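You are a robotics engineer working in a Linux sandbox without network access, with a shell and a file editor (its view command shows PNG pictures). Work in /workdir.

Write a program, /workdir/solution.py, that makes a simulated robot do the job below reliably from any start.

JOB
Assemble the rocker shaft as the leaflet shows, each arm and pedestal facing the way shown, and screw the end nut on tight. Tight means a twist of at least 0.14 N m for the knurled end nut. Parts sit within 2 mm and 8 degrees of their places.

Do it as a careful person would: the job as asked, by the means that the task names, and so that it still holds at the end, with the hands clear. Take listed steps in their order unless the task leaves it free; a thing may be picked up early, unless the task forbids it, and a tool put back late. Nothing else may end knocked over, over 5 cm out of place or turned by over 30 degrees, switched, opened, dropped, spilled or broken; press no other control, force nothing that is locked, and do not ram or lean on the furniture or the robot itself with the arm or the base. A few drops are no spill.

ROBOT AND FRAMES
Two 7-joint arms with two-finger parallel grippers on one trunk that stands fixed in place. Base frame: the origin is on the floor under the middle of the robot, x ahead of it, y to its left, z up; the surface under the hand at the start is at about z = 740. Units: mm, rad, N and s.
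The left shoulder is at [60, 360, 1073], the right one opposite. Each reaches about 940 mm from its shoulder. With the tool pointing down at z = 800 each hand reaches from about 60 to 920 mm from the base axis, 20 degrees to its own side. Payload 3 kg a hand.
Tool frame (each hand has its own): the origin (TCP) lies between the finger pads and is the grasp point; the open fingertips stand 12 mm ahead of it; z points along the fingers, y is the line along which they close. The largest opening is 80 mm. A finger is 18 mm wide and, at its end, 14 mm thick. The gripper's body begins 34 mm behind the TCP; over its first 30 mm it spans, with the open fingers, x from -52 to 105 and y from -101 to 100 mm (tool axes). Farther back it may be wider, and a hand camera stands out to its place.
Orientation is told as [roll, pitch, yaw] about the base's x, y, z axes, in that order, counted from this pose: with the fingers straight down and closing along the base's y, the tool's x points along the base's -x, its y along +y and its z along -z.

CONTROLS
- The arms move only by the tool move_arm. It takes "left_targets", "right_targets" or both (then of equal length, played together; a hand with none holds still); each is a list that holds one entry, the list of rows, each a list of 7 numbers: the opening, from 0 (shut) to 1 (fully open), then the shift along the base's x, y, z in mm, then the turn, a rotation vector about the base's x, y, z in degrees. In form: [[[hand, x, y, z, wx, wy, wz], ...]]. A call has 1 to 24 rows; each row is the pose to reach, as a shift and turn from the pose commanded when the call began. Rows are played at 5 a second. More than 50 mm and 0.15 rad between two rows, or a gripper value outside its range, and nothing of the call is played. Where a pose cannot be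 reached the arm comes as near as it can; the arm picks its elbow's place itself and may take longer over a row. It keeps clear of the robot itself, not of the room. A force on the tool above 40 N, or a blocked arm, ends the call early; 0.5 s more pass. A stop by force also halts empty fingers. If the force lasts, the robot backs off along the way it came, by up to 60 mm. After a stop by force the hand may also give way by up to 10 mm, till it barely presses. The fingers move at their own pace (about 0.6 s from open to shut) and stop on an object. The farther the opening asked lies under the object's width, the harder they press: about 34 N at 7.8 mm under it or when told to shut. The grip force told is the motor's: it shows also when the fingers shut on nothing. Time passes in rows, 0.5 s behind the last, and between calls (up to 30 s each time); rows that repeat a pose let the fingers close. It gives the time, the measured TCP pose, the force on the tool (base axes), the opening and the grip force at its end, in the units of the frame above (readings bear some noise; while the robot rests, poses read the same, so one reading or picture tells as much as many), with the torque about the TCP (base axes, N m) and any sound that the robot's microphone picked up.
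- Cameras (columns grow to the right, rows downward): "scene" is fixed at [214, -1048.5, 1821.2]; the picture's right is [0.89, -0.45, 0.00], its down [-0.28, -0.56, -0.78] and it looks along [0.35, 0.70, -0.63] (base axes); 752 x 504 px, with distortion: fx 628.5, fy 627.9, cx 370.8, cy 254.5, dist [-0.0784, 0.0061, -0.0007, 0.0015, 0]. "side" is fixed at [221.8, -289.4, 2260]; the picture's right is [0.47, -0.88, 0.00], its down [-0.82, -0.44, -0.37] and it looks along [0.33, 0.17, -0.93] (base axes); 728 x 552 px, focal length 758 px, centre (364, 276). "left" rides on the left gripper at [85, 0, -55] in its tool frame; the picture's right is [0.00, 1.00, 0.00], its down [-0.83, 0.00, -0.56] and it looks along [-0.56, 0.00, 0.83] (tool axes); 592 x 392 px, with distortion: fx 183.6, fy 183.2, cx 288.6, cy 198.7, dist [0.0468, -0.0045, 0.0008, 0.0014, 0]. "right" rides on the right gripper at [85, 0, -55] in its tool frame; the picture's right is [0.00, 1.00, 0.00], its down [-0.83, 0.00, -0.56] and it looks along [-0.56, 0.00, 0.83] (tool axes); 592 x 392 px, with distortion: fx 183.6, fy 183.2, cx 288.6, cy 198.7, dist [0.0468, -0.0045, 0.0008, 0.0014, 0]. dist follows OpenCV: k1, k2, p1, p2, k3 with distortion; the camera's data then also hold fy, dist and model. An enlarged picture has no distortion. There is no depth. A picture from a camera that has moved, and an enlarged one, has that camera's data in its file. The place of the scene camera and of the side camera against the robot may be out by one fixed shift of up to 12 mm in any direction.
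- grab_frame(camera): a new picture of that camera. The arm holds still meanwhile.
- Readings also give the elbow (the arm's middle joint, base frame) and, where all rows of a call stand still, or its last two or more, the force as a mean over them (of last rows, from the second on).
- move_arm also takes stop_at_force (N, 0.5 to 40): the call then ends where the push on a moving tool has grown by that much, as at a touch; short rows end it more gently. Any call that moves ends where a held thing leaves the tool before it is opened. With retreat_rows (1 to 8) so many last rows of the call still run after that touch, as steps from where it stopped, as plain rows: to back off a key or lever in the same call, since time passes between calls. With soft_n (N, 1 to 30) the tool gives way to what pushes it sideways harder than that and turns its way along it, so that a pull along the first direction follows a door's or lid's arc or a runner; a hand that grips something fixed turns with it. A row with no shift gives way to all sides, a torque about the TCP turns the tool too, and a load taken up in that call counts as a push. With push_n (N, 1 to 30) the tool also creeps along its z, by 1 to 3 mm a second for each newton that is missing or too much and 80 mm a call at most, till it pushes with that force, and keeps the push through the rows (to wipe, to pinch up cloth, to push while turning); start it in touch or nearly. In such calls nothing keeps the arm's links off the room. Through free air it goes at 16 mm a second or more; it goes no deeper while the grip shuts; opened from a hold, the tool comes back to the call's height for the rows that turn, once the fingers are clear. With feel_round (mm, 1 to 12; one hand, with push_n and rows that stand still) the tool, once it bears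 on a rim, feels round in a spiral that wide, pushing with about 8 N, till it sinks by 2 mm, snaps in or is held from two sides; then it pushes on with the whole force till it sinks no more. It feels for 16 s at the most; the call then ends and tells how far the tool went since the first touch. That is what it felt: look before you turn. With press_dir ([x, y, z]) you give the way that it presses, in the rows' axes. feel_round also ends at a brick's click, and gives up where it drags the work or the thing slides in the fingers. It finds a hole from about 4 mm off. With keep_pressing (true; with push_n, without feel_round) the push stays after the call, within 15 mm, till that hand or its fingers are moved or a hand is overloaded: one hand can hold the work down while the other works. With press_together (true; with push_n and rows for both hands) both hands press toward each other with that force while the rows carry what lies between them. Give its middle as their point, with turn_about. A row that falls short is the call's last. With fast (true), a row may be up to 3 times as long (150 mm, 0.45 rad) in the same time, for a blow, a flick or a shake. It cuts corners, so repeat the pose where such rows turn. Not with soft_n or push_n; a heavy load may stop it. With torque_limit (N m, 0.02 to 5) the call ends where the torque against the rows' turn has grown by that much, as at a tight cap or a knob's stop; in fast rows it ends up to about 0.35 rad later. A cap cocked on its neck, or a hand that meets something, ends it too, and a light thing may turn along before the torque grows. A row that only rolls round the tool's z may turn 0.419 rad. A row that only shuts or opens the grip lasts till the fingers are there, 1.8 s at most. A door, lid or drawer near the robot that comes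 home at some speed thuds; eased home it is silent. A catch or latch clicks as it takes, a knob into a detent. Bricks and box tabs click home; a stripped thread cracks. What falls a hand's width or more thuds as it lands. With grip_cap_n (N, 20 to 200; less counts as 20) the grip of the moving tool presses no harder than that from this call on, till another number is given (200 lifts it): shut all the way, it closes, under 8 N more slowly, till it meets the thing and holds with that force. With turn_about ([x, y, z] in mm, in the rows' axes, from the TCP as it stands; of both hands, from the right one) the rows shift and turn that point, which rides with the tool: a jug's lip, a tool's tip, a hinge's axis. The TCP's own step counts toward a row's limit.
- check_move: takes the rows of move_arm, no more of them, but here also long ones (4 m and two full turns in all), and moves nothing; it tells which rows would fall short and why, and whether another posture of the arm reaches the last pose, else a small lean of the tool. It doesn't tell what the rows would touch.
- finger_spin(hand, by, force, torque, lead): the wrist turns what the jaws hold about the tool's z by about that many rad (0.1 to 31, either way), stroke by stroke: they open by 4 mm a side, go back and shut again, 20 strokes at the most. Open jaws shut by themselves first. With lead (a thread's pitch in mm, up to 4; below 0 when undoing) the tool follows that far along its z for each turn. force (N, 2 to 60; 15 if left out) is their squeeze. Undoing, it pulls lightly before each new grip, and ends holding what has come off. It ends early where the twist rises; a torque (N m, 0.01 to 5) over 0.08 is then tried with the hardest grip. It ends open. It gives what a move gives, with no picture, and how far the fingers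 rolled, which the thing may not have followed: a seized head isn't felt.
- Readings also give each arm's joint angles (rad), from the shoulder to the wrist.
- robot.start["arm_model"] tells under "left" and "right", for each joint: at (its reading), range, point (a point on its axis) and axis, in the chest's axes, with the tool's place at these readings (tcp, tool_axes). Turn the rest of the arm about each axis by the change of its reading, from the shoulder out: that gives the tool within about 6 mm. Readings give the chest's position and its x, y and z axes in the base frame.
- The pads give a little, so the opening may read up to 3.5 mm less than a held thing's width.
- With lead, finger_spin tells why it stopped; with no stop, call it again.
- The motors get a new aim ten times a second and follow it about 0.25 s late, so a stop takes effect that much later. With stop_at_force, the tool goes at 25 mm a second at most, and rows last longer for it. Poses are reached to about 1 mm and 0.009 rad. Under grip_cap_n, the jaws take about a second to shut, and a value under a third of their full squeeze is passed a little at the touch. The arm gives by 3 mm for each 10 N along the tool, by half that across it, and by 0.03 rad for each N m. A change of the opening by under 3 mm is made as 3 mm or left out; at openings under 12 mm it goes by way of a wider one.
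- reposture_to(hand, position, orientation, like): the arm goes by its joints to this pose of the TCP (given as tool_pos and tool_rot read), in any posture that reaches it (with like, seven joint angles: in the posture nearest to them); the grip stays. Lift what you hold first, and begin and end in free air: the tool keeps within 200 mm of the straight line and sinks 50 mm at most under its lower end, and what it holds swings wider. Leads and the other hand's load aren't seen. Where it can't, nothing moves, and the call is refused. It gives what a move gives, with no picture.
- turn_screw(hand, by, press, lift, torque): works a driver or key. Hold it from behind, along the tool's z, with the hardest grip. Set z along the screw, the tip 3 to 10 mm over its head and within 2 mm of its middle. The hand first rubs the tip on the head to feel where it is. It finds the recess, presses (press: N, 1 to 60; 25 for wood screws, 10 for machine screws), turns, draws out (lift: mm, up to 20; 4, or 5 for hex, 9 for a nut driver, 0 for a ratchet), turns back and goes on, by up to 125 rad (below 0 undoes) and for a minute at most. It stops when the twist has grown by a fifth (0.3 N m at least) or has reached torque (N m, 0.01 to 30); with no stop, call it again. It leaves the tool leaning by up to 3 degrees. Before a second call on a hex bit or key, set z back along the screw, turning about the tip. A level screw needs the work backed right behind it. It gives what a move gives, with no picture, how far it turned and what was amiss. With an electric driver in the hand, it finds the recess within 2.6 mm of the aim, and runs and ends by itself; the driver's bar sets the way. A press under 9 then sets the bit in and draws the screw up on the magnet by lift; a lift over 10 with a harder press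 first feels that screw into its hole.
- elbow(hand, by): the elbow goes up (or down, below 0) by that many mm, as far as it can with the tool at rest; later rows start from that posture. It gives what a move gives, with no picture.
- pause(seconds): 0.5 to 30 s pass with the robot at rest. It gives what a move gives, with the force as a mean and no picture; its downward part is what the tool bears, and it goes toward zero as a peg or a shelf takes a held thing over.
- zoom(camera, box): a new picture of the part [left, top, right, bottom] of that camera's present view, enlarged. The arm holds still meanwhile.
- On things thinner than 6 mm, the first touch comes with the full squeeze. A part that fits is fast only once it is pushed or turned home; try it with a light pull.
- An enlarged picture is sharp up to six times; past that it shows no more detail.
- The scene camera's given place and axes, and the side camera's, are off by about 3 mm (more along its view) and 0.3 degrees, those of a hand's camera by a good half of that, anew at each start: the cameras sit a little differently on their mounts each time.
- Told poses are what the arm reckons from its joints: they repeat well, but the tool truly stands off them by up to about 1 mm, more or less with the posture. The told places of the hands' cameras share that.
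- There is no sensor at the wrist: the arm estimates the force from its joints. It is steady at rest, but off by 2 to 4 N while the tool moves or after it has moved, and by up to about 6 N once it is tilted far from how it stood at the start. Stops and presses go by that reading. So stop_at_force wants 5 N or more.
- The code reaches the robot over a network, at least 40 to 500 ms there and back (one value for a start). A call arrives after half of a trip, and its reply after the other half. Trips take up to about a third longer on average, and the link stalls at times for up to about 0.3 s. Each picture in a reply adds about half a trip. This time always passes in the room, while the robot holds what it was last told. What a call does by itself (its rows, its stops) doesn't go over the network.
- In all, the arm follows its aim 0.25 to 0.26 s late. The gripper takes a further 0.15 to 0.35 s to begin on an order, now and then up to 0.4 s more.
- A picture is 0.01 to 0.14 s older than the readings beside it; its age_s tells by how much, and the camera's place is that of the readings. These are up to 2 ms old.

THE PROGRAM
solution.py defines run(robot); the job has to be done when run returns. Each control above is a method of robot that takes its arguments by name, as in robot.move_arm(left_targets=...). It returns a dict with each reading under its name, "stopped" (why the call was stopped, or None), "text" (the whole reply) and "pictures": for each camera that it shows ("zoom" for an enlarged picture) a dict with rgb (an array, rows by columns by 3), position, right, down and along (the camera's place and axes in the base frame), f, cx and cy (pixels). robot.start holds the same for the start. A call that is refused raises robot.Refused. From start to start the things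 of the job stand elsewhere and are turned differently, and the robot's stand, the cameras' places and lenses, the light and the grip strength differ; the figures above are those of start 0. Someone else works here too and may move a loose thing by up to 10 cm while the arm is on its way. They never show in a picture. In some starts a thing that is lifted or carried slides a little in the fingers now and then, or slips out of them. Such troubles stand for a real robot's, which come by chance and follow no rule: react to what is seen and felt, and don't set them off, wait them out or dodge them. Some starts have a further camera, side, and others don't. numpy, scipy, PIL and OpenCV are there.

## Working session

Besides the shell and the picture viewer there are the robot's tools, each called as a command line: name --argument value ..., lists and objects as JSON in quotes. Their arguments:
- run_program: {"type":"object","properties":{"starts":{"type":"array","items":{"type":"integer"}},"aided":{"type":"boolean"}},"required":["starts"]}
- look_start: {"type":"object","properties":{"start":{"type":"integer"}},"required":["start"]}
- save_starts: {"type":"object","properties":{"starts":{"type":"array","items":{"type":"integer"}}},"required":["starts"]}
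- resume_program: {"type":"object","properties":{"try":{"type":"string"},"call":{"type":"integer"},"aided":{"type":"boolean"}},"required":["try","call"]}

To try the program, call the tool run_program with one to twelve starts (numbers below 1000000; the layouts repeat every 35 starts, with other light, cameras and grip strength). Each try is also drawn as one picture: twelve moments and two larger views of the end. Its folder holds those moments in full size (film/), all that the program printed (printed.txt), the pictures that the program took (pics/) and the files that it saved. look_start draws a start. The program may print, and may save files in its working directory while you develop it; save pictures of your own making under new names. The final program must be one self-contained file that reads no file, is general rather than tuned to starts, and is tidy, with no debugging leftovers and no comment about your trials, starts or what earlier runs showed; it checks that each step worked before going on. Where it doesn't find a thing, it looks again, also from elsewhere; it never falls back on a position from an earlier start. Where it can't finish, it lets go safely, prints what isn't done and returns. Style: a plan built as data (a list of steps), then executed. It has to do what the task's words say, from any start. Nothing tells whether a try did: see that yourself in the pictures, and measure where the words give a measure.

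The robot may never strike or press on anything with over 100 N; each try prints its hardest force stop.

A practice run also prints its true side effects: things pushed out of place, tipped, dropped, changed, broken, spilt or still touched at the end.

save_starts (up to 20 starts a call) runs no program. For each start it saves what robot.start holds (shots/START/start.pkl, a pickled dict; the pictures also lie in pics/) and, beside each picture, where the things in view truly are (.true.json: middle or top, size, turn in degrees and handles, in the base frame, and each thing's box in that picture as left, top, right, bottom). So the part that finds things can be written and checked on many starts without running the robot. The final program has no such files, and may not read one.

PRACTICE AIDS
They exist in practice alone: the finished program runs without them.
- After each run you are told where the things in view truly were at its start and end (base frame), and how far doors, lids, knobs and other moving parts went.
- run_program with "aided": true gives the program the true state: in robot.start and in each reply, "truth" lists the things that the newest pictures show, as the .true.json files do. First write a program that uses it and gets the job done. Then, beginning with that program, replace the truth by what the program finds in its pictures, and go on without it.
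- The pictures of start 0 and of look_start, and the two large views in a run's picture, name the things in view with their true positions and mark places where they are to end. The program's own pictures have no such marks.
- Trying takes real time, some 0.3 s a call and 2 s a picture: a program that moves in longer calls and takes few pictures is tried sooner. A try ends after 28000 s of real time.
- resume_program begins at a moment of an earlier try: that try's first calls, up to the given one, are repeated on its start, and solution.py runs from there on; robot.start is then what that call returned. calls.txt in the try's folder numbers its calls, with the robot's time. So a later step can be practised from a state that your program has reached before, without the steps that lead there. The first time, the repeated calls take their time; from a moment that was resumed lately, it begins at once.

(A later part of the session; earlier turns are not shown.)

```bash
cd /workdir && cat src/g_job*
```

```text
# ----------------------------------------------------------------------------------------- job

WORKTOP = (280, 1100, -620, 620)
NUT_TORQUE, NUT_PITCH = 0.24, 1.5
ARM_ENDS = {True: (-4.6, 30, 9), False: (-17.5, -27, 9)}    # where a push turns an arm clockwise, or the other way
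VANTAGES = ((520, 240, 1120), (470, 150, 1170), (580, 330, 1120))    # of the left hand; the right one mirrors them


def around(point, reach):
    return point[0] - reach, point[0] + reach, point[1] - reach, point[1] + reach


class Job:
    """What is known of the table, and the things that the robot does there."""

    def __init__(self, robot, names):
        self.hands = [Hand(robot, name) for name in HANDS]
        self.wanted = [KINDS[name] for name in names]
        self.vantages = itertools.cycle(VANTAGES)
        self.stand = None
        self.cards, self.pegs = [], []
        self.loose, self.stack = [], []
        self.fresh = []         # the parts that the last close look showed
        self.touched = None     # the part that was handled last
        self.errand = None      # the hand that set out last, and its goal
        self.disturbed = set()  # the kinds of which a part may have been upset
        self.clues = []         # places where a part went astray
        self.near_shaft = False  # whether the next part may be on the shaft already

    # --- knowing where things are

    def fixtures(self, without=None):
        return [(TOWER, self.stand), (BOLTS, self.stand), *self.cards,
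                *((part.kind.shape, part.pose) for part in self.stack if part is not without)]

    def room(self, without=None, extras=()):
        return Room([(PLATE, self.stand), *self.fixtures(without), *extras, *((PEG, pose) for pose in self.pegs),
                     *((part.kind.shape, part.pose) for part in self.loose if part is not without)])

    def known(self, kind):
        return [part for part in self.loose if part.kind is kind]

    def knows_all(self):
        needed = self.wanted[len(self.stack):]
        return all(len(self.known(kind)) >= needed.count(kind) for kind in needed)

    def note(self, view, keep=lambda part: True):
        """Takes in what a view from above shows of the loose parts, and gives those that it shows."""
        for shape, pose in self.fixtures():
            view.hide(shape, pose, 3 * view.table_scale())
        level_out(view)
        found, bare = find_parts(view, self.stand, self.disturbed)
        found = [part for part in found if keep(part)]

        def is_gone(part):
            middle = apply(part.pose, circle(9, part.kind.height / 2))
            return (sample(bare, view.project(middle)[None]).mean() > 0.7
                    or any(norm(part.place() - new.place()) < 21 for new in found))

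        self.loose = [part for part in self.loose if not is_gone(part)] + found
        for part in filter(Part.is_perched, found):
            self.pegs = [peg for peg in self.pegs if gap(peg, part.pose) > 35] + [part.pose]
        return found

    def look_over(self, point):
        """Looks at the table round a point from high up, wherever a hand can get a view of it."""
        room = self.room()
        spots = point + np.array([(0, 0, 0), (-70, 0, 0), (0, -90, 0), (0, 90, 0)])
        views = (cheapest(lookout(room, hand, spot, (1000, 1050)) for hand in self.hands) for spot in spots)
        place = next(filter(None, views), None)
        if place:
            self.travel(place.hand, place.pose)
            self.note(place.hand.overlook(around(point, 220), 1.6),
                      lambda part: np.abs(part.place() - point).max() < 175)

    def search(self, is_found):
        """Looks over the table from place after place until what is missing has been found."""
        near = list(apply(self.stand, ((110, -60, 0), (110, 60, 0), (30, -150, 0), (30, 150, 0))))
        wide = list(grid((560, 380, 780), (0, -250, 250, -480, 480), (TABLE,)))
        clues, self.clues = self.clues, []
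        places = sorted(near + wide, key=lambda place: norm(place - clues[-1])) if clues else near + wide
        for point in clues + places:
            if not is_found():
                self.look_over(point)

    def look_before(self, way):
        """Looks closely at a part, if it can be done from over the place where the hand will touch it."""
        hand, point, room = way.hand, way.part.place(), self.room()
        hand.opening = way.opening
        poses = np.array([shifted(way.pose, lift * UP) for lift in (60, 90, 130, 180, 240)])
        good = room.shows(poses @ hand.mount, point) & (room.check(hand.arm, poses, way.opening)[0] > TIGHT)
        place = Lookout(0, hand, poses[good][0]) if good.any() else lookout(room, hand, point, (880, 940, 1000))
        place = place or cheapest(lookout(room, other, point, (940, 1000, 1050)) for other in self.hands)
        self.fresh = []
        if place:
            self.travel(place.hand, place.pose)
            self.fresh = self.note(place.hand.overlook(around(point, 100), 2.5),
                                   lambda part: norm(part.place() - point) < 55)
        self.loose = [part for part in self.loose if part is not way.part]
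        if not any(part.kind is way.part.kind for part in self.fresh):
            self.look_over(point)

    def stand_view(self, hand=None, yaw=0):
        """A view of the whole shaft from before it, by the nearer hand if none is named."""
        hand = hand or min(self.hands, key=lambda hand: gap(hand.pose, self.stand))
        hand.opening = OPEN
        self.travel(hand, self.stand @ frame(yaw=yaw) @ tool_frame((-75, 0, SAFE_Z - TABLE)))
        return hand.close_up(apply(self.stand, box((-45, 45), (-65, 65), (20, TIP + 20))))

    def on_shaft(self, kind):
        """The next part, if a look shows it on the shaft."""
        return find_on_shaft(self.stand_view(), kind, self.stand, self.seat())

    def turn_of(self, part):
        """By how many degrees a part on the shaft is turned from the way that it should face."""
        return heading(inverse(self.stand) @ part.pose) * part.kind.facing

    def is_seated(self, part):
        return part.pose[2, 3] < TABLE + self.seat() + 5 and abs(self.turn_of(part)) < 17

    def worst_arm(self):
        """Looks how the arms on the shaft are turned, and gives the one that is turned most."""
        view = self.stand_view()
        for part in self.stack[::-1]:
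            if part.kind.shape is ARM:
                square = self.stand @ frame((0, 0, part.pose[2, 3] - TABLE))
                part.pose = find_turn(view, part.kind, square, range(-16, 17, 2), (0.5, 0.5, 0, 0, 0, 1.5))
            view.hide(part.kind.shape, part.pose, 1)
        return max(self.stack, key=lambda part: abs(self.turn_of(part)))

    def sight_shaft(self, hand, above):
        """Finds the shaft's end anew with the hand that is about to use it, from a little beside a pose."""
        shifts = grid(range(-80, 81, 10), range(-80, 81, 10), (10,))
        poses = shifted(np.tile(above, (len(shifts), 1, 1)), shifts)
        marks = apply(self.stand, box((-10, 10), (-10, 10), (SHOULDER, TIP)))
        slants = norm(unit(marks.mean(0) - (poses @ hand.mount)[:, :3, 3])[:, :2])
        clearance, strain = self.room().check(hand.arm, poses, hand.width, hand.load_balls())
        good = hand.sees(poses, marks) & (clearance > TIGHT) & hand.arm.solve(shifted(poses, 20 * UP))[1]
        if good.any():
            costs = norm(shifts) / 100 + 3 * slants ** 2 + strain / 3
            self.travel(hand, poses[good][costs[good].argmin()], to_shaft=True)
            view = hand.close_up(marks)
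            end, share = best_of(fit([view], SHAFT_END, shifted(self.stand, shift), (0.7, 0.7, 0, 0, 0, 0))
                                 for shift in grid((-1.5, 0, 1.5), (-1.5, 0, 1.5), (SHOULDER,)))
            if share > 0.7:
                self.stand = shifted(end, -SHOULDER * UP)

    # --- moving about

    def travel(self, hand, goal, to_shaft=False):
        """Brings a hand to a pose by a clear route, with the other hand out of the way."""
        for other in self.hands:
            if other is not hand and goal is not hand.rest and not other.is_resting():
                self.travel(other, other.rest)
        self.errand = hand, goal
        room, load, opening = self.room(), hand.load_balls(), max(hand.opening, hand.width)
        route = room.route(hand.arm, hand.pose, goal, opening, load, self.stand if to_shaft else None)
        if route is None:
            raise Trouble(f"the {hand.name} hand has no clear route")
        for leg in (route, hand.arm.line(route[-1], goal, 30)):
            tight = room.check(hand.arm, leg, opening, load)[0] < TIGHT
            for poses in np.split(np.arange(len(leg)), np.flatnonzero(np.diff(tight)) + 1):
                hand.follow(leg[poses], **({"stop_at_force": 15} if tight[poses[0]] else {}))
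            if leg is route and not hand.load and hand.pose[2, 3] > SAFE_Z - 5:
                hand.lift_elbow()

    # --- choosing what to do

    def seat(self):
        """The height of the next seat on the shaft."""
        return FIRST_SEAT + sum(part.kind.height for part in self.stack)

    def to_shaft(self, room, part):
        """The best grasp that brings a part straight to the shaft; or None."""
        if not part.is_upright():
            return None
        is_nut = part.kind.shape is NUT
        heights = [TIP] if is_nut else [z for z in (168, 172, 175, 178) if z > self.seat() + 1] or [self.seat() + 5]
        yaw, z = grid((0,) if part.kind.facing else range(0, 360, 30), heights).T
        targets = np.array([self.stand @ frame((0, 0, height), turn) for turn, height in zip(yaw, z)])
        return cheapest(transfer(room, grasps(room, hand, part, (0,) if is_nut else PITCHES), targets,
                                 (z - z.min()) / 5) for hand in self.hands)

    def free_places(self, part):
        """Places on the open table before the stand where a part can be set down."""
        middle = apply(self.stand, (-190, 0, 0))
        points = grid(range(420, int(middle[0]) + 70, 20), range(-400, 401, 20), (TABLE,))
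        taken = np.array([other.pose for other in self.loose if other is not part] + self.pegs + [self.stand])
        crowding = np.maximum(110 - norm((points[:, None] - taken[:, :3, 3])[..., :2]).min(1), 0)
        costs = crowding / 5 + norm(points - middle) / 200
        return np.unique([points[np.argmin(costs + np.maximum(side * points[:, 1], 0) / 50)] for side in (-1, 0, 1)], axis=0)

    def spare_poses(self, part):
        """Poses at the free places, in which the part lies as it does now."""
        rest = part.kind.resting(part.pose)
        return np.array([frame(place, yaw) @ rest for place in self.free_places(part) for yaw in range(0, 360, 30)])

    def aside(self, room, part):
        """The best grasp that brings a part out to the open table and, if it can, onto its feet; or None."""
        targets, bias = self.spare_poses(part), 0
        if not part.is_upright():
            righting = cheapest(tumble(room, hand, part, self.free_places(part)) for hand in self.hands)
            if righting:
                return righting
            bias = 8 * np.abs(targets[:, 0, 1 if part.kind.shape is ARM else 2])
        return cheapest(transfer(room, grasps(room, hand, part, rough=True), targets, bias) for hand in self.hands)

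    def remedy(self, stuck):
        """The best next thing to do about parts that are hard to take; or None."""
        room = self.room()
        tip = cheapest(push_over(self.room(part), self.hands, part) for part in stuck if part.is_on_edge())
        lift = tip or cheapest(self.aside(room, part) for part in stuck)
        if lift and (lift.cost < EASY + 3 or not lift.part.is_upright()):
            return lift
        neighbours = [part for part in self.loose if part not in stuck and not part.is_perched()
                      and part.pose[0, 3] > self.stand[0, 3] - 30 and min(gap(part.pose, it.pose) for it in stuck) < 130]
        return (cheapest(self.aside(room, part) for part in neighbours)
                or cheapest([lift and replace(lift, cost=lift.cost - 3),
                             *(best_slide(self.room(part), self.hands, part) for part in stuck if len(part.spots()))]))

    def confirmed(self, choose):
        """The way that choose() gives once its part has just been seen from close by."""
        self.fresh = []
        for _ in range(8):
            way = choose()
            if way is None or way.part in self.fresh:
                return way
            self.look_before(way)
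        raise Trouble("the part is not where it was seen")

    # --- handling

    def grip(self, grasp):
        """Shuts the jaws on a part."""
        hand, part = grasp.hand, grasp.part
        hand.opening = grasp.opening
        self.travel(hand, shifted(grasp.pose, 30 * UP))
        self.touched = part
        stopped = hand.feel(shifted(grasp.pose, -6 * part.is_thin() * UP), 8 if part.is_thin() else 10)
        if stopped and hand.pose[2, 3] > grasp.pose[2, 3] - part.is_thin():
            raise Trouble(f"the fingers met something on their way to the {part.kind.name}")
        grasp.held = shifted(grasp.held, (hand.pose - grasp.pose)[2, 3] * part.is_thin() * UP)
        hand.jaws(0)
        if abs(hand.width + 1 - grasp.width) > 4:
            hand.jaws(grasp.opening)
            raise Trouble(f"the jaws did not shut on the {part.kind.name}")
        self.loose = [other for other in self.loose if other is not part]
        hand.load = Part(part.kind, grasp.held)

    def take(self, grasp, lift=30):
        self.grip(grasp)
        grasp.hand.follow(grasp.hand.arm.line(grasp.hand.pose, shifted(grasp.pose, lift * UP), 5), stop_at_force=15)

    def look_at_load(self, grasp):
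        """Finds how the part truly sits in the fingers."""
        hand, kind = grasp.hand, grasp.part.kind
        shape = kind.shape.moved(grasp.held)
        view = hand.close_up(apply(hand.pose, np.vstack([shape.corners(frame(shift)) for shift in box(*[(-6, 6)] * 3)])))
        spread = (1.5, 0.3, 1.5, 1, 4, 3) if kind.facing else (0.8, 0.3, 1.5, 0.5, 1.2, 0.5)
        pose, share = fit([view], shape, hand.pose, spread)
        if share > 0.4:
            hand.load.pose = inverse(hand.pose) @ pose @ grasp.held

    def let_go(self, hand):
        hand.load = None
        hand.jaws(hand.width + 6)

    def set_down(self, hand, target):
        kind, drop = hand.load.kind, target @ inverse(hand.load.pose)
        self.travel(hand, shifted(drop, 25 * UP))
        for force in (7, 12):
            if hand.pose[2, 3] > drop[2, 3] + 5:
                hand.feel(shifted(drop, -1.5 * UP), force)
        if hand.pose[2, 3] > drop[2, 3] + 8:
            raise Trouble(f"the {kind.name} did not reach the table")
        self.let_go(hand)
        hand.jaws(hand.width + 12)
        self.touched = Part(kind, target)
        self.loose.append(self.touched)
        hand.go(shifted(hand.pose, 40 * UP), 10)
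        if not self.touched.is_upright():
            self.look_over(self.touched.place())

    def slide(self, way):
        hand = way.hand
        hand.opening = way.opening
        self.travel(hand, shifted(way.pose, 15 * UP))
        self.touched = way.part
        touched = hand.feel(shifted(way.pose, -5 * UP), 7)
        if hand.pose[2, 3] > way.pose[2, 3] + 7:
            raise Trouble(f"the hand met something on its way to the {way.part.kind.name}")
        start = shifted(hand.pose, -1.5 * bool(touched) * UP)
        hand.play([start, *hand.arm.line(start, shifted(start, way.shift), 4)],
                  stop_at_force=28 if way.part.is_on_edge() else 16)
        way.part.pose = shifted(way.part.pose, (hand.pose - start)[:3, 3] * (1, 1, 0))
        hand.failures.append(way.pose)
        hand.feel(shifted(hand.pose, 15 * UP), 15)

    def carry_out(self, way):
        if isinstance(way, Slide):
            self.slide(way)
        else:
            self.take(way)
            self.set_down(way.hand, way.target)

    def pick_up(self, kind):
        """Takes a part of this kind so that it can go on the shaft, first making room if need be."""
        def choose():
            self.search(self.knows_all if self.clues else lambda: self.known(kind))
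            if not self.known(kind):
                self.disturbed.add(kind)
                raise Trouble(f"no {kind.name} is to be seen")
            room = self.room()
            direct = cheapest(self.to_shaft(room, part) for part in self.known(kind))
            if direct and (direct.cost < EASY + 6 or direct.part.is_perched() or patience == 0):
                return direct
            return self.remedy([part for part in self.known(kind) if not part.is_perched()]) or direct

        for patience in range(6, -1, -1):
            way = self.confirmed(choose)
            if way is None:
                break
            if isinstance(way, Grasp) and gap(way.target, self.stand) < 1:
                self.take(way)
                return way
            self.carry_out(way)
        raise Trouble(f"the {kind.name} lies where no hand can take it")

    def way_to(self, part):
        """A grasp of a part that is on the shaft already."""
        grasp = self.to_shaft(self.room(), part)
        if grasp is None:
            raise Trouble(f"the {part.kind.name} is caught where no hand can take it")
        return grasp

    def lower_on_shaft(self, grasp):
        """Lowers the held part over the shaft's end, as far as the grasp's target or the nut's thread."""
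        def tool(z, x=0.0, y=0.0, turn=0.0):
            return self.stand @ frame((x, y, z), yaw + turn) @ inverse(hand.load.pose)

        def height():
            return (hand.pose @ hand.load.pose)[2, 3] - TABLE

        hand, yaw, goal = grasp.hand, heading(inverse(self.stand) @ grasp.target), grasp.target[2, 3] - TABLE
        self.near_shaft = True
        for x, y, turn in ((0, 0, 0), (0, 0, 3), (-1, 0, -3), (1, 0, 0), (0, 1, 5), (0, -1, -5)):
            if not (x or y):
                self.sight_shaft(hand, tool(TIP + 10))
            self.travel(hand, tool(TIP + 10), to_shaft=True)
            self.look_at_load(grasp)
            hand.go(tool(TIP + 8, x, y, turn), 5)
            if hand.load.kind.shape is NUT:
                hand.feel(tool(TIP - 13, x, y))
                if height() < TIP - 4:
                    return
            else:
                heights = np.r_[TIP + 4:SHOULDER:-4, SHOULDER:max(goal, SHOULDER - 4):-1.3, SHOULDER - 6:goal:-3, goal]
                hand.play([tool(z, x, y, turn) for z in heights if z >= goal], stop_at_force=10)
                if height() < goal + 2.5:
                    return
            hand.go(shifted(hand.pose, (TIP + 10 - height()) * UP), 5)
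        raise Trouble(f"the {hand.load.kind.name} does not go on the shaft")

    def tighten(self, hand):
        """Turns the nut that the hand holds on the thread; tells whether it came tight on its seat."""
        def excess():
            return (hand.pose @ nut.pose)[2, 3] - TABLE - self.seat()

        nut, hand.load, stopped = hand.load, None, None
        for _ in range(5):
            if not stopped and excess() > -3:
                stopped = hand.call("finger_spin", hand=hand.name, by=25, force=15, torque=NUT_TORQUE, lead=NUT_PITCH)
        is_tight = "torque" in (stopped or "")
        if is_tight and excess() > 4.5:
            hand.call("finger_spin", hand=hand.name, by=-12, force=30, lead=-NUT_PITCH)
            hand.load, is_tight = nut if 20 < hand.width < 28 else None, False
        hand.opening = 0 if hand.load else hand.width
        return is_tight

    def push_arm(self, part, depths):
        """Turns an arm on the shaft back by pressing on whichever of its ends sticks out."""
        turn, press = self.turn_of(part), self.stand[:3, 0]
        end = part, turn > 0
        depths[end] = depths[end] + abs(turn) / 2 if end in depths else 0
        spot = apply(self.stand, ARM_ENDS[turn > 0]) + (part.pose[2, 3] - TABLE) * UP
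        way = nudge(self.room(part), self.hands, part, spot, press)
        if way:
            way.hand.opening = way.opening
            self.travel(way.hand, shifted(way.pose, way.shift))
            way.hand.feel(shifted(way.pose, min(depths[end], 6) * press), 15)
            way.hand.go(shifted(way.pose, way.shift), 8)

    def add_to_stack(self, kind):
        self.stack.append(Part(kind, self.stand @ frame((0, 0, self.seat()))))
        self.near_shaft, self.touched, self.clues = False, None, []
        for hand in self.hands:
            hand.failures = []

    # --- the steps of the plan

    def survey(self):
        """Finds the stand, the cards and the parts."""
        vantage, views = next(self.vantages), []
        for hand in self.hands:
            hand.opening = OPEN
            hand.go(tool_frame(np.multiply(vantage, (1, hand.side, 1))))
        for hand in self.hands:
            hand.calibrate()
            views.append(hand.overlook(WORKTOP, 1.2))
            hand.learn_table(views[-1])
        self.stand = find_stand(views)
        if self.stand is None:
            raise Trouble("the stand is not to be seen")
        for view in views:
            view.hide(TOWER, self.stand, 3)
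        poses = [find_card(views, card, self.stand) for card in CARDS]
        self.cards = [(card.bulk(), pose) for card, pose in zip(CARDS, poses) if pose is not None]
        for view in views:
            self.note(view)
        views = [self.stand_view(hand, -35 * hand.side) for hand in self.hands]
        self.stand, _ = fit(views, STAND, self.stand, (3, 3, 0, 0, 0, 1))
        self.search(self.knows_all)

    def make_room(self):
        """Brings out the parts that lie too close behind the stand, while the shaft is still bare."""
        def choose():
            if self.clues:
                self.search(self.knows_all)
            room = self.room(extras=[(ARM, self.stand @ frame((0, 0, z))) for z in (37, 125)])
            behind = [part for part in self.loose if part.pose[0, 3] > self.stand[0, 3] + 30 and not part.is_perched()]
            ways = [self.to_shaft(room, part) for part in behind]
            stuck = [part for part, way in zip(behind, ways) if way is None or way.cost > EASY + 3]
            return self.remedy(stuck) if stuck else None

        for _ in range(15):
            way = self.confirmed(choose)
            if way is None:
                return
            self.carry_out(way)

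    def thread(self, name):
        """Puts a part over the shaft and lets it slide down to its seat."""
        kind = KINDS[name]
        part = self.near_shaft and self.on_shaft(kind)
        if not (part and self.is_seated(part)):
            if part:
                grasp = self.way_to(part)
                self.take(grasp, TABLE + TIP + 10 - part.pose[2, 3])
            else:
                grasp = self.pick_up(kind)
            self.lower_on_shaft(grasp)
            self.let_go(grasp.hand)
            grasp.hand.go(raised(grasp.hand.pose, SAFE_Z - 20), 15)
            part = self.on_shaft(kind)
            if not part:
                raise Slip(f"the {name} is not on the shaft", self.stand[:3, 3])
            if not self.is_seated(part):
                raise Trouble(f"the {name} has not gone down to its seat")
        self.add_to_stack(kind)

    def square_arms(self):
        """Turns back the arms that have swung round on their way down the shaft."""
        arm, depths = self.worst_arm(), {}
        for _ in range(8):
            if abs(self.turn_of(arm)) < 4.5:
                return
            self.push_arm(arm, depths)
            arm = self.worst_arm()
        if abs(self.turn_of(arm)) > 7.5:
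            raise Trouble(f"a {arm.kind.name} stays turned by {self.turn_of(arm):.0f} degrees")

    def screw_on(self, name):
        """Sets the nut on the shaft's end and turns it until it is tight."""
        kind = KINDS[name]
        nut = self.near_shaft and self.on_shaft(kind)
        if nut:
            grasp = self.way_to(nut)
            self.grip(grasp)
        else:
            grasp = self.pick_up(kind)
            self.lower_on_shaft(grasp)
        if not self.tighten(grasp.hand):
            raise Trouble(f"the {name} has not come tight on its seat")
        grasp.hand.go(raised(grasp.hand.pose, SAFE_Z - 20), 15)
        nut = self.on_shaft(kind)
        if not (nut and self.is_seated(nut)):
            raise Trouble(f"the {name} is not on its seat")
        self.add_to_stack(kind)

    def withdraw(self):
        for hand in self.hands:
            self.travel(hand, hand.rest)

    def recover(self, trouble):
        """After a mishap: lifts the hands clear, sets down what they hold and notes what is in doubt."""
        if self.touched:
            self.disturbed.add(self.touched.kind)
        if isinstance(trouble, Slip):
            self.clues.append(trouble.place)
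        elif self.errand:
            hand, goal = self.errand
            hand.failures.append(goal)
        for hand in self.hands:
            if hand.pose[2, 3] < SAFE_Z - 10:
                hand.feel(shifted(hand.pose, 15 * UP), 20)
                hand.play(hand.arm.line(hand.pose, raised(hand.pose, SAFE_Z), 20), stop_at_force=20)
        for hand in self.hands:
            if hand.load:
                targets = self.spare_poses(Part(hand.load.kind, self.touched.pose))
                drops = targets @ inverse(hand.load.pose)
                costs = self.room().cost(hand.arm, raised(drops, TABLE + 15), hand.width + 18) + hand.effort(drops)
                self.set_down(hand, targets[costs.argmin()])


# ---------------------------------------------------------------------------------------- plan

STACK = ["washer", "red arm", "pedestal", "blue arm", "washer", "spring",
         "washer", "blue arm", "pedestal", "red arm", "washer"]
PLAN = [
    (Job.survey,),
    (Job.make_room,),
    *((Job.thread, name) for name in STACK),
    (Job.square_arms,),
    (Job.screw_on, "end nut"),
    (Job.square_arms,),
    (Job.withdraw,)]
ATTEMPTS = 6


def attempt(job, action, *arguments):
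    """Tries a step until it has worked, mending what went wrong in between; tells whether it did."""
    trouble = None
    for _ in range(ATTEMPTS):
        try:
            if trouble:
                job.recover(trouble)
            action(job, *arguments)
            return True
        except Trouble as error:
            print(action.__name__, *arguments, "-", error)
            trouble = error
    return False


def run(robot):
    job = Job(robot, STACK + ["end nut"])
    for number, step in enumerate(PLAN):
        if not attempt(job, *step):
            attempt(job, Job.recover, None)
            if job.stand is not None:
                attempt(job, Job.withdraw)
            print("Not done:", ", ".join(" ".join([action.__name__, *names]) for action, *names in PLAN[number:]))
            return
    print("Done: the rocker shaft is assembled and its nut is tight.")
```

```bash
cd /workdir && cat src/d_kin* src/f_hand*
```

```text
# ---------------------------------------------------------------------------------- kinematics

UPPER_ARM, FOREARM = 326.6, 392.8       # from the shoulder to the elbow, and on to the wrist
ELBOW_SETS = np.radians([14.63, 12.13])  # how far these two links' own axes point above the elbow
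WRIST_LINK, HAND_LINK = 88.0, 207.0     # from the wrist to the tool's axis, and along it to the TCP


class Kinematics:
    """One arm with its elbow at the highest, for many tool poses at once."""

    def __init__(self, model, chest):
        self.shoulder = np.add(model["point"][0], chest)
        self.sense = np.sign(model["axis"][0][2])     # the two arms are mirror images
        self.low, self.high = np.array(model["range"]).T + [[0.08], [-0.08]]
        self.low[3], self.low[5] = 0.6, 0.25

    def solve(self, poses):
        """The joint angles, whether they reach the poses, and the balls that fill the forearm."""
        along = poses[:, :3, 2]
        flange = poses[:, :3, 3] - HAND_LINK * along
        forearm, link = flange - self.shoulder, 0
        for _ in range(10):
            wanted = unit(forearm - dot(forearm, along)[:, None] * along)
            link = unit(link + 1.5 * wanted)
            wrist = flange - WRIST_LINK * link
            reach = wrist - self.shoulder
            span = np.clip(norm(reach), 100, UPPER_ARM + FOREARM)
            slope, outward = np.arccos(reach[:, 2] / norm(reach)), unit(reach * (1, 1, 0))
            drop = slope + ELBOW_SETS[1] + corner(FOREARM, span, UPPER_ARM)
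            forearm = np.sin(drop)[:, None] * outward + np.cos(drop)[:, None] * UP
        rise, side = slope - ELBOW_SETS[0] - corner(UPPER_ARM, span, FOREARM), np.cross(link, along)
        joints = np.transpose([
            self.sense * np.arctan2(reach[:, 1], reach[:, 0]), rise, 0 * rise, drop - rise,
            self.sense * twist(np.cross(UP, outward), side, forearm), np.arccos(dot(forearm, along)),
            self.sense * twist(-link, poses[:, :3, 0], along)])
        joints[:, 6] -= 2 * np.pi * (joints[:, 6] > np.pi + (self.low[6] + self.high[6]) / 2)
        reached = (norm(link - wanted) < 0.02) & np.all((self.low < joints) & (joints < self.high), 1)
        centres = wrist[:, None] + FOREARM_BALLS[:, :3] @ np.stack([-forearm, self.sense * side, link], 1)
        return joints, reached, np.dstack([centres, np.tile(FOREARM_BALLS[:, 3], (len(poses), 1))])

    def strain(self, joints):
        """A cost for being near the end of the reach or of a joint's range."""
        return 8 * np.maximum(0.35 - np.minimum(joints - self.low, self.high - joints), 0).sum(1)

    def angles(self, poses):
        """The tool's yaw, pitch and roll, with the yaw counted the way that the wrist is wound."""
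        joints = self.solve(poses)[0]
        wound = self.sense * np.degrees(joints[:, 0] - joints[:, 6])
        angles = Rotation.from_matrix(poses[:, :3, :3] * (-1, 1, -1)).as_euler("ZYX", degrees=True)
        angles[:, 0] = wound + wrapped(angles[:, 0] - wound)
        return angles

    def line(self, start, end, step):
        """Poses in short steps from one pose to another, turning the way that the wrist allows."""
        ends = np.array([start, end])
        angles = self.angles(ends)
        if norm(difference(start, end)[3:]) < 0.3:
            angles[1, 0] = angles[0, 0] + wrapped(angles[1, 0] - angles[0, 0])
        count = int(max(norm((end - start)[:3, 3]) / step, np.abs(angles[1] - angles[0]).sum() / 6)) + 1
        return shifted(tool_frames(np.linspace(*angles, count + 1)), np.linspace(*ends[:, :3, 3], count + 1))[1:]

    def hand_balls(self, opening):
        """Balls that fill the gripper, in the tool frame."""
        finger = FINGER_BALLS + (0, opening / 2, 0, 0)
        return np.r_[BODY_BALLS * (1, self.sense, 1, 1), finger, finger * (1, -1, 1, 1)]


def corner(first, second, opposite):
    """A triangle's angle between two of its sides."""
    return np.arccos(np.clip((first ** 2 + second ** 2 - opposite ** 2) / (2 * first * second), -1, 1))


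def twist(start, end, axis):
    return np.arctan2(dot(np.cross(start, end), axis), dot(start, end))


# Balls of the forearm: back from the wrist, along the wrist's axis, toward the tool's axis; radius.
FOREARM_BALLS = np.array([
    (0, 0, 0, 54), (0, 40, 0, 57), (0, 82, 0, 56), (40, 88, 0, 46), (80, 88, 0, 42), (120, 80, 0, 44),
    (160, 55, 0, 54), (200, 25, 0, 62), (240, 0, 0, 64), (290, 0, 0, 66), (340, 0, 0, 70), (0, 0, 44, 54)], float)

# Balls of the gripper's body, its camera, the box on its back and the last links, in the tool frame.
BODY_BALLS = np.array(
    [(x, y, -44, 12) for x in (-10, 10) for y in np.linspace(-90, 90, 13)]
    + [(0, y, z, r) for z, r in ((-58, 25), (-80, 28)) for y in np.linspace(-79, 79, 9)]
    + [(0, y, -92, 35) for y in (-25, 0, 25)]
    + [(0, 55, -108, 22), (0, 82, -102, 22), (90, 0, -64, 24), (64, 0, -80, 13), (46, 0, -92, 13)]
    + [(x, y, z, 27) for x in (-14, 14) for y, z in ((-68, -122), (-50, -138))]
    + [(-45, y, z, 9) for y in (-10, 0, 10) for z in (-49, -63, -77)]
    + [(0, 0, z, 50) for z in (-130, -160, -195, -230, -250)], float)

# Balls of one finger, with y counted outward from its pad.
FINGER_BALLS = np.array(
    [(x, y, z, 2) for x in (-7, 0, 7) for y in (2, 12) for z in (10, 3, -4)]
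    + [(x, 10, -13, 7) for x in (-3, 3)] + [(0, 15, -25, 11)], float)


def placed(balls, poses):
    """Balls given in a frame, for each of that frame's poses."""
    centres = balls[:, :3] @ poses[:, :3, :3].transpose(0, 2, 1) + poses[:, None, :3, 3]
    return np.concatenate([centres, np.broadcast_to(balls[:, 3:], centres.shape[:2] + (1,))], 2)


# --------------------------------------------------------------------------------------- hands

class Trouble(Exception):
    """Something went wrong that a fresh look may mend."""


class Slip(Trouble):
    """A part fell from the fingers over a place on the table."""

    def __init__(self, text, place):
        super().__init__(text)
        self.place = place


class Hand:
    """One arm with its gripper and its camera."""

    def __init__(self, robot, name):
        self.robot, self.name = robot, name
        self.arm = Kinematics(robot.start["arm_model"][name], robot.start["chest position"])
        self.picture = robot.start["pictures"][name]
        self.mount = np.eye(4)
        self.mount[:3] = np.transpose([(0, 1, 0), (-0.8272, 0, -0.5619), (-0.5619, 0, 0.8272), (85, 0, -55)])
        self.side = np.sign(self.arm.shoulder[1])
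        self.rest = tool_frame((400, 520 * self.side, 1100))
        self.opening = OPEN
        self.load = None        # the part that it holds, posed in the tool frame
        self.failures = []      # poses that it failed to get to or to work at, in the present step
        self.table_tone = 0.0   # how the table looks to its camera
        self.read(robot.start)

    def read(self, reply):
        name = self.name
        self.pose = tool_frame(reply[f"{name}_tool_pos"], *np.degrees(reply[f"{name}_tool_rot"])[::-1])
        self.width = reply[f"{name}_gripper_width"]
        self.joints = np.array(reply[f"{name}_joint angles"])

    def is_resting(self):
        return gap(self.pose, self.rest) < 20

    def effort(self, poses):
        """A cost for fetching this hand, turning it and reaching across the body."""
        turn = np.abs(self.arm.angles(poses)[:, 0] - self.arm.angles(self.pose[None])[0, 0])
        across = np.maximum(-self.side * poses[:, 1, 3] - 100, 0)
        return 0.7 * self.is_resting() + turn / 200 + across / 50 + self.reluctance(poses)

    def reluctance(self, poses):
        """A cost for being near a pose that has failed."""
        offs = (np.abs(poses - pose) for pose in self.failures)
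        return sum(6 * ((norm(off[:, :2, 3]) < 25) & (off[:, :3, :3].max((1, 2)) < 0.25)) for off in offs)

    def load_balls(self):
        return self.load and load_balls(self.load.kind.shape, self.load.pose)

    def call(self, control, **arguments):
        """Uses a control of the robot and tells why it stopped early, if it did."""
        try:
            reply = getattr(self.robot, control)(**arguments)
        except self.robot.Refused as refusal:
            raise Trouble(f"{control} was refused: {refusal}") from refusal
        self.read(reply)
        if self.load and (self.width < 5 or "left the tool" in (reply["stopped"] or "")):
            name, self.load = self.load.kind.name, None
            raise Slip(f"the {name} slipped from the fingers", np.r_[self.pose[:2, 3], TABLE])
        return reply["stopped"]

    def play(self, poses, **options):
        """Goes through the poses and tells why it stopped early, if it did."""
        for first in range(0, len(poses), 20):
            batch = np.array([*poses[first:first + 20]])
            batch = batch[[*range(len(batch)), -1]]
            turns = Rotation.from_matrix(batch[:, :3, :3] @ self.pose[:3, :3].T).as_rotvec(degrees=True)
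            rows = np.c_[np.full(len(batch), self.opening / OPEN), (batch - self.pose)[:, :3, 3], turns]
            stopped = self.call("move_arm", **{f"{self.name}_targets": [rows.tolist()]}, **options)
            miss = difference(self.pose, batch[-1])
            if stopped or norm(miss[:3]) > 6 or norm(miss[3:]) > 0.04:
                return stopped or "it fell short"
        return None

    def follow(self, poses, **options):
        """Goes through poses that lie in free air."""
        stopped = self.play(poses, **options)
        if stopped:
            raise Trouble(f"the {self.name} arm did not get there: {stopped}")

    def go(self, pose, step=40):
        self.follow(self.arm.line(self.pose, pose, step))

    def feel(self, pose, force=10, step=4):
        """Goes slowly to a pose, or until it meets something; tells why it stopped early, if it did."""
        return self.play(self.arm.line(self.pose, pose, step), stop_at_force=force)

    def jaws(self, opening):
        self.opening = min(opening, OPEN)
        self.play([self.pose] * 3)

    def lift_elbow(self):
        """Brings the arm back to the posture that the plans reckon with, if it has strayed from it."""
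        joints, reached, _ = self.arm.solve(self.pose[None])
        if reached[0] and np.abs(joints[0] - self.joints).max() > 0.15:
            orientation = np.radians(wrapped(self.arm.angles(self.pose[None])[0, ::-1]))
            self.call("reposture_to", hand=self.name, position=self.pose[:3, 3].tolist(),
                      orientation=orientation.tolist(), like=joints[0].tolist())

    def zoom(self, window):
        """An enlarged picture and its lens."""
        picture = self.robot.zoom(camera=self.name, box=[int(edge) for edge in window])["pictures"]["zoom"]
        return picture["rgb"], lens_of(picture)

    def window(self, points):
        """The part of the camera's picture that shows the points, as its two corners; or None."""
        local = apply(inverse(self.pose @ self.mount), points)
        local = local[local[:, 2] > 0.4 * norm(local)]
        if not len(local):
            return None
        pixels = cv2.projectPoints(local, np.zeros(3), np.zeros(3), lens_of(self.picture),
                                   np.array(self.picture["dist"]))[0][:, 0]
        size = self.picture["rgb"].shape[1::-1]
        low, high = np.clip([pixels.min(0) - 4, pixels.max(0) + 4], 0, size)
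        return (low, high) if (high - low).min() > 16 else None

    def sees(self, poses, points):
        """Whether, from each of the poses, the camera sees all the points past the gripper and its load."""
        view = View(self.picture["rgb"], self.mount, lens_of(self.picture))
        view.hide(gripper(self.width), np.eye(4), 6)
        view.hide(self.load.kind.shape, self.load.pose, 6)
        return sample(view.clear, view.project((points - poses[:, None, :3, 3]) @ poses[:, :3, :3])).min(1) > 0.5

    def masked(self, view):
        view.hide(gripper(self.width), self.pose, 4)
        view.tone -= self.table_tone
        return view

    def close_up(self, points):
        """A view of the points."""
        window = self.window(points)
        if window is None:
            raise Trouble(f"the {self.name} camera does not face the work")
        rgb, lens = self.zoom(np.ravel(window))
        return self.masked(View(rgb, self.pose @ self.mount, lens))

    def overlook(self, area, scale):
        """A view straight down on an area (near, far, right, left), joined from enlarged pictures."""
        camera = self.pose @ self.mount
        points = box(np.linspace(*area[:2], 30), np.linspace(*area[2:], 30), (TABLE,))
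        window = self.window(points)
        if window is None:
            raise Trouble(f"the {self.name} camera does not face the table")
        enlarge = min(4.5, scale * norm(points.mean(0) - camera[:3, 3]) / self.picture["f"])
        counts = np.int32(np.ceil(enlarge * (window[1] - window[0]) / self.picture["rgb"].shape[1::-1]))
        size = (window[1] - window[0] - 6) / counts
        tiles = [self.zoom([*(window[0] + size * cell), *(window[0] + size * cell + size + 6)])
                 for cell in np.ndindex(*counts)]
        return self.masked(from_above(tiles, camera, area, scale))

    def learn_table(self, view):
        """Takes the table's tone from a view that shows mostly table."""
        tone = np.median(view.tone[view.clear], axis=0)
        self.table_tone += tone
        view.tone -= tone
        level_out(view)

    def calibrate(self):
        """Finds the camera's true place on the gripper from its view of the open jaws."""
        rgb, lens = self.zoom((165, 190, 415, 355))
        view = View(rgb, self.mount, lens)
        view.tone = np.minimum(view.tone, np.percentile(view.tone, 3) + 0.6)
        jaws, _ = best_of(fit([view], PADS, frame(depth * self.mount[:3, 2]), (2, 2, 2, 0, 0, 0))
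                          for depth in range(-10, 11, 2))
        jaws, share = fit([view], PADS, jaws, (1, 1, 1, 0, 0, 0))
        if share > 0.8:
            self.mount = shifted(self.mount, -jaws[:3, 3])


def lens_of(picture):
    return np.array([[picture["f"], 0, picture["cx"]], [0, picture["f"], picture["cy"]], [0, 0, 1]])
```

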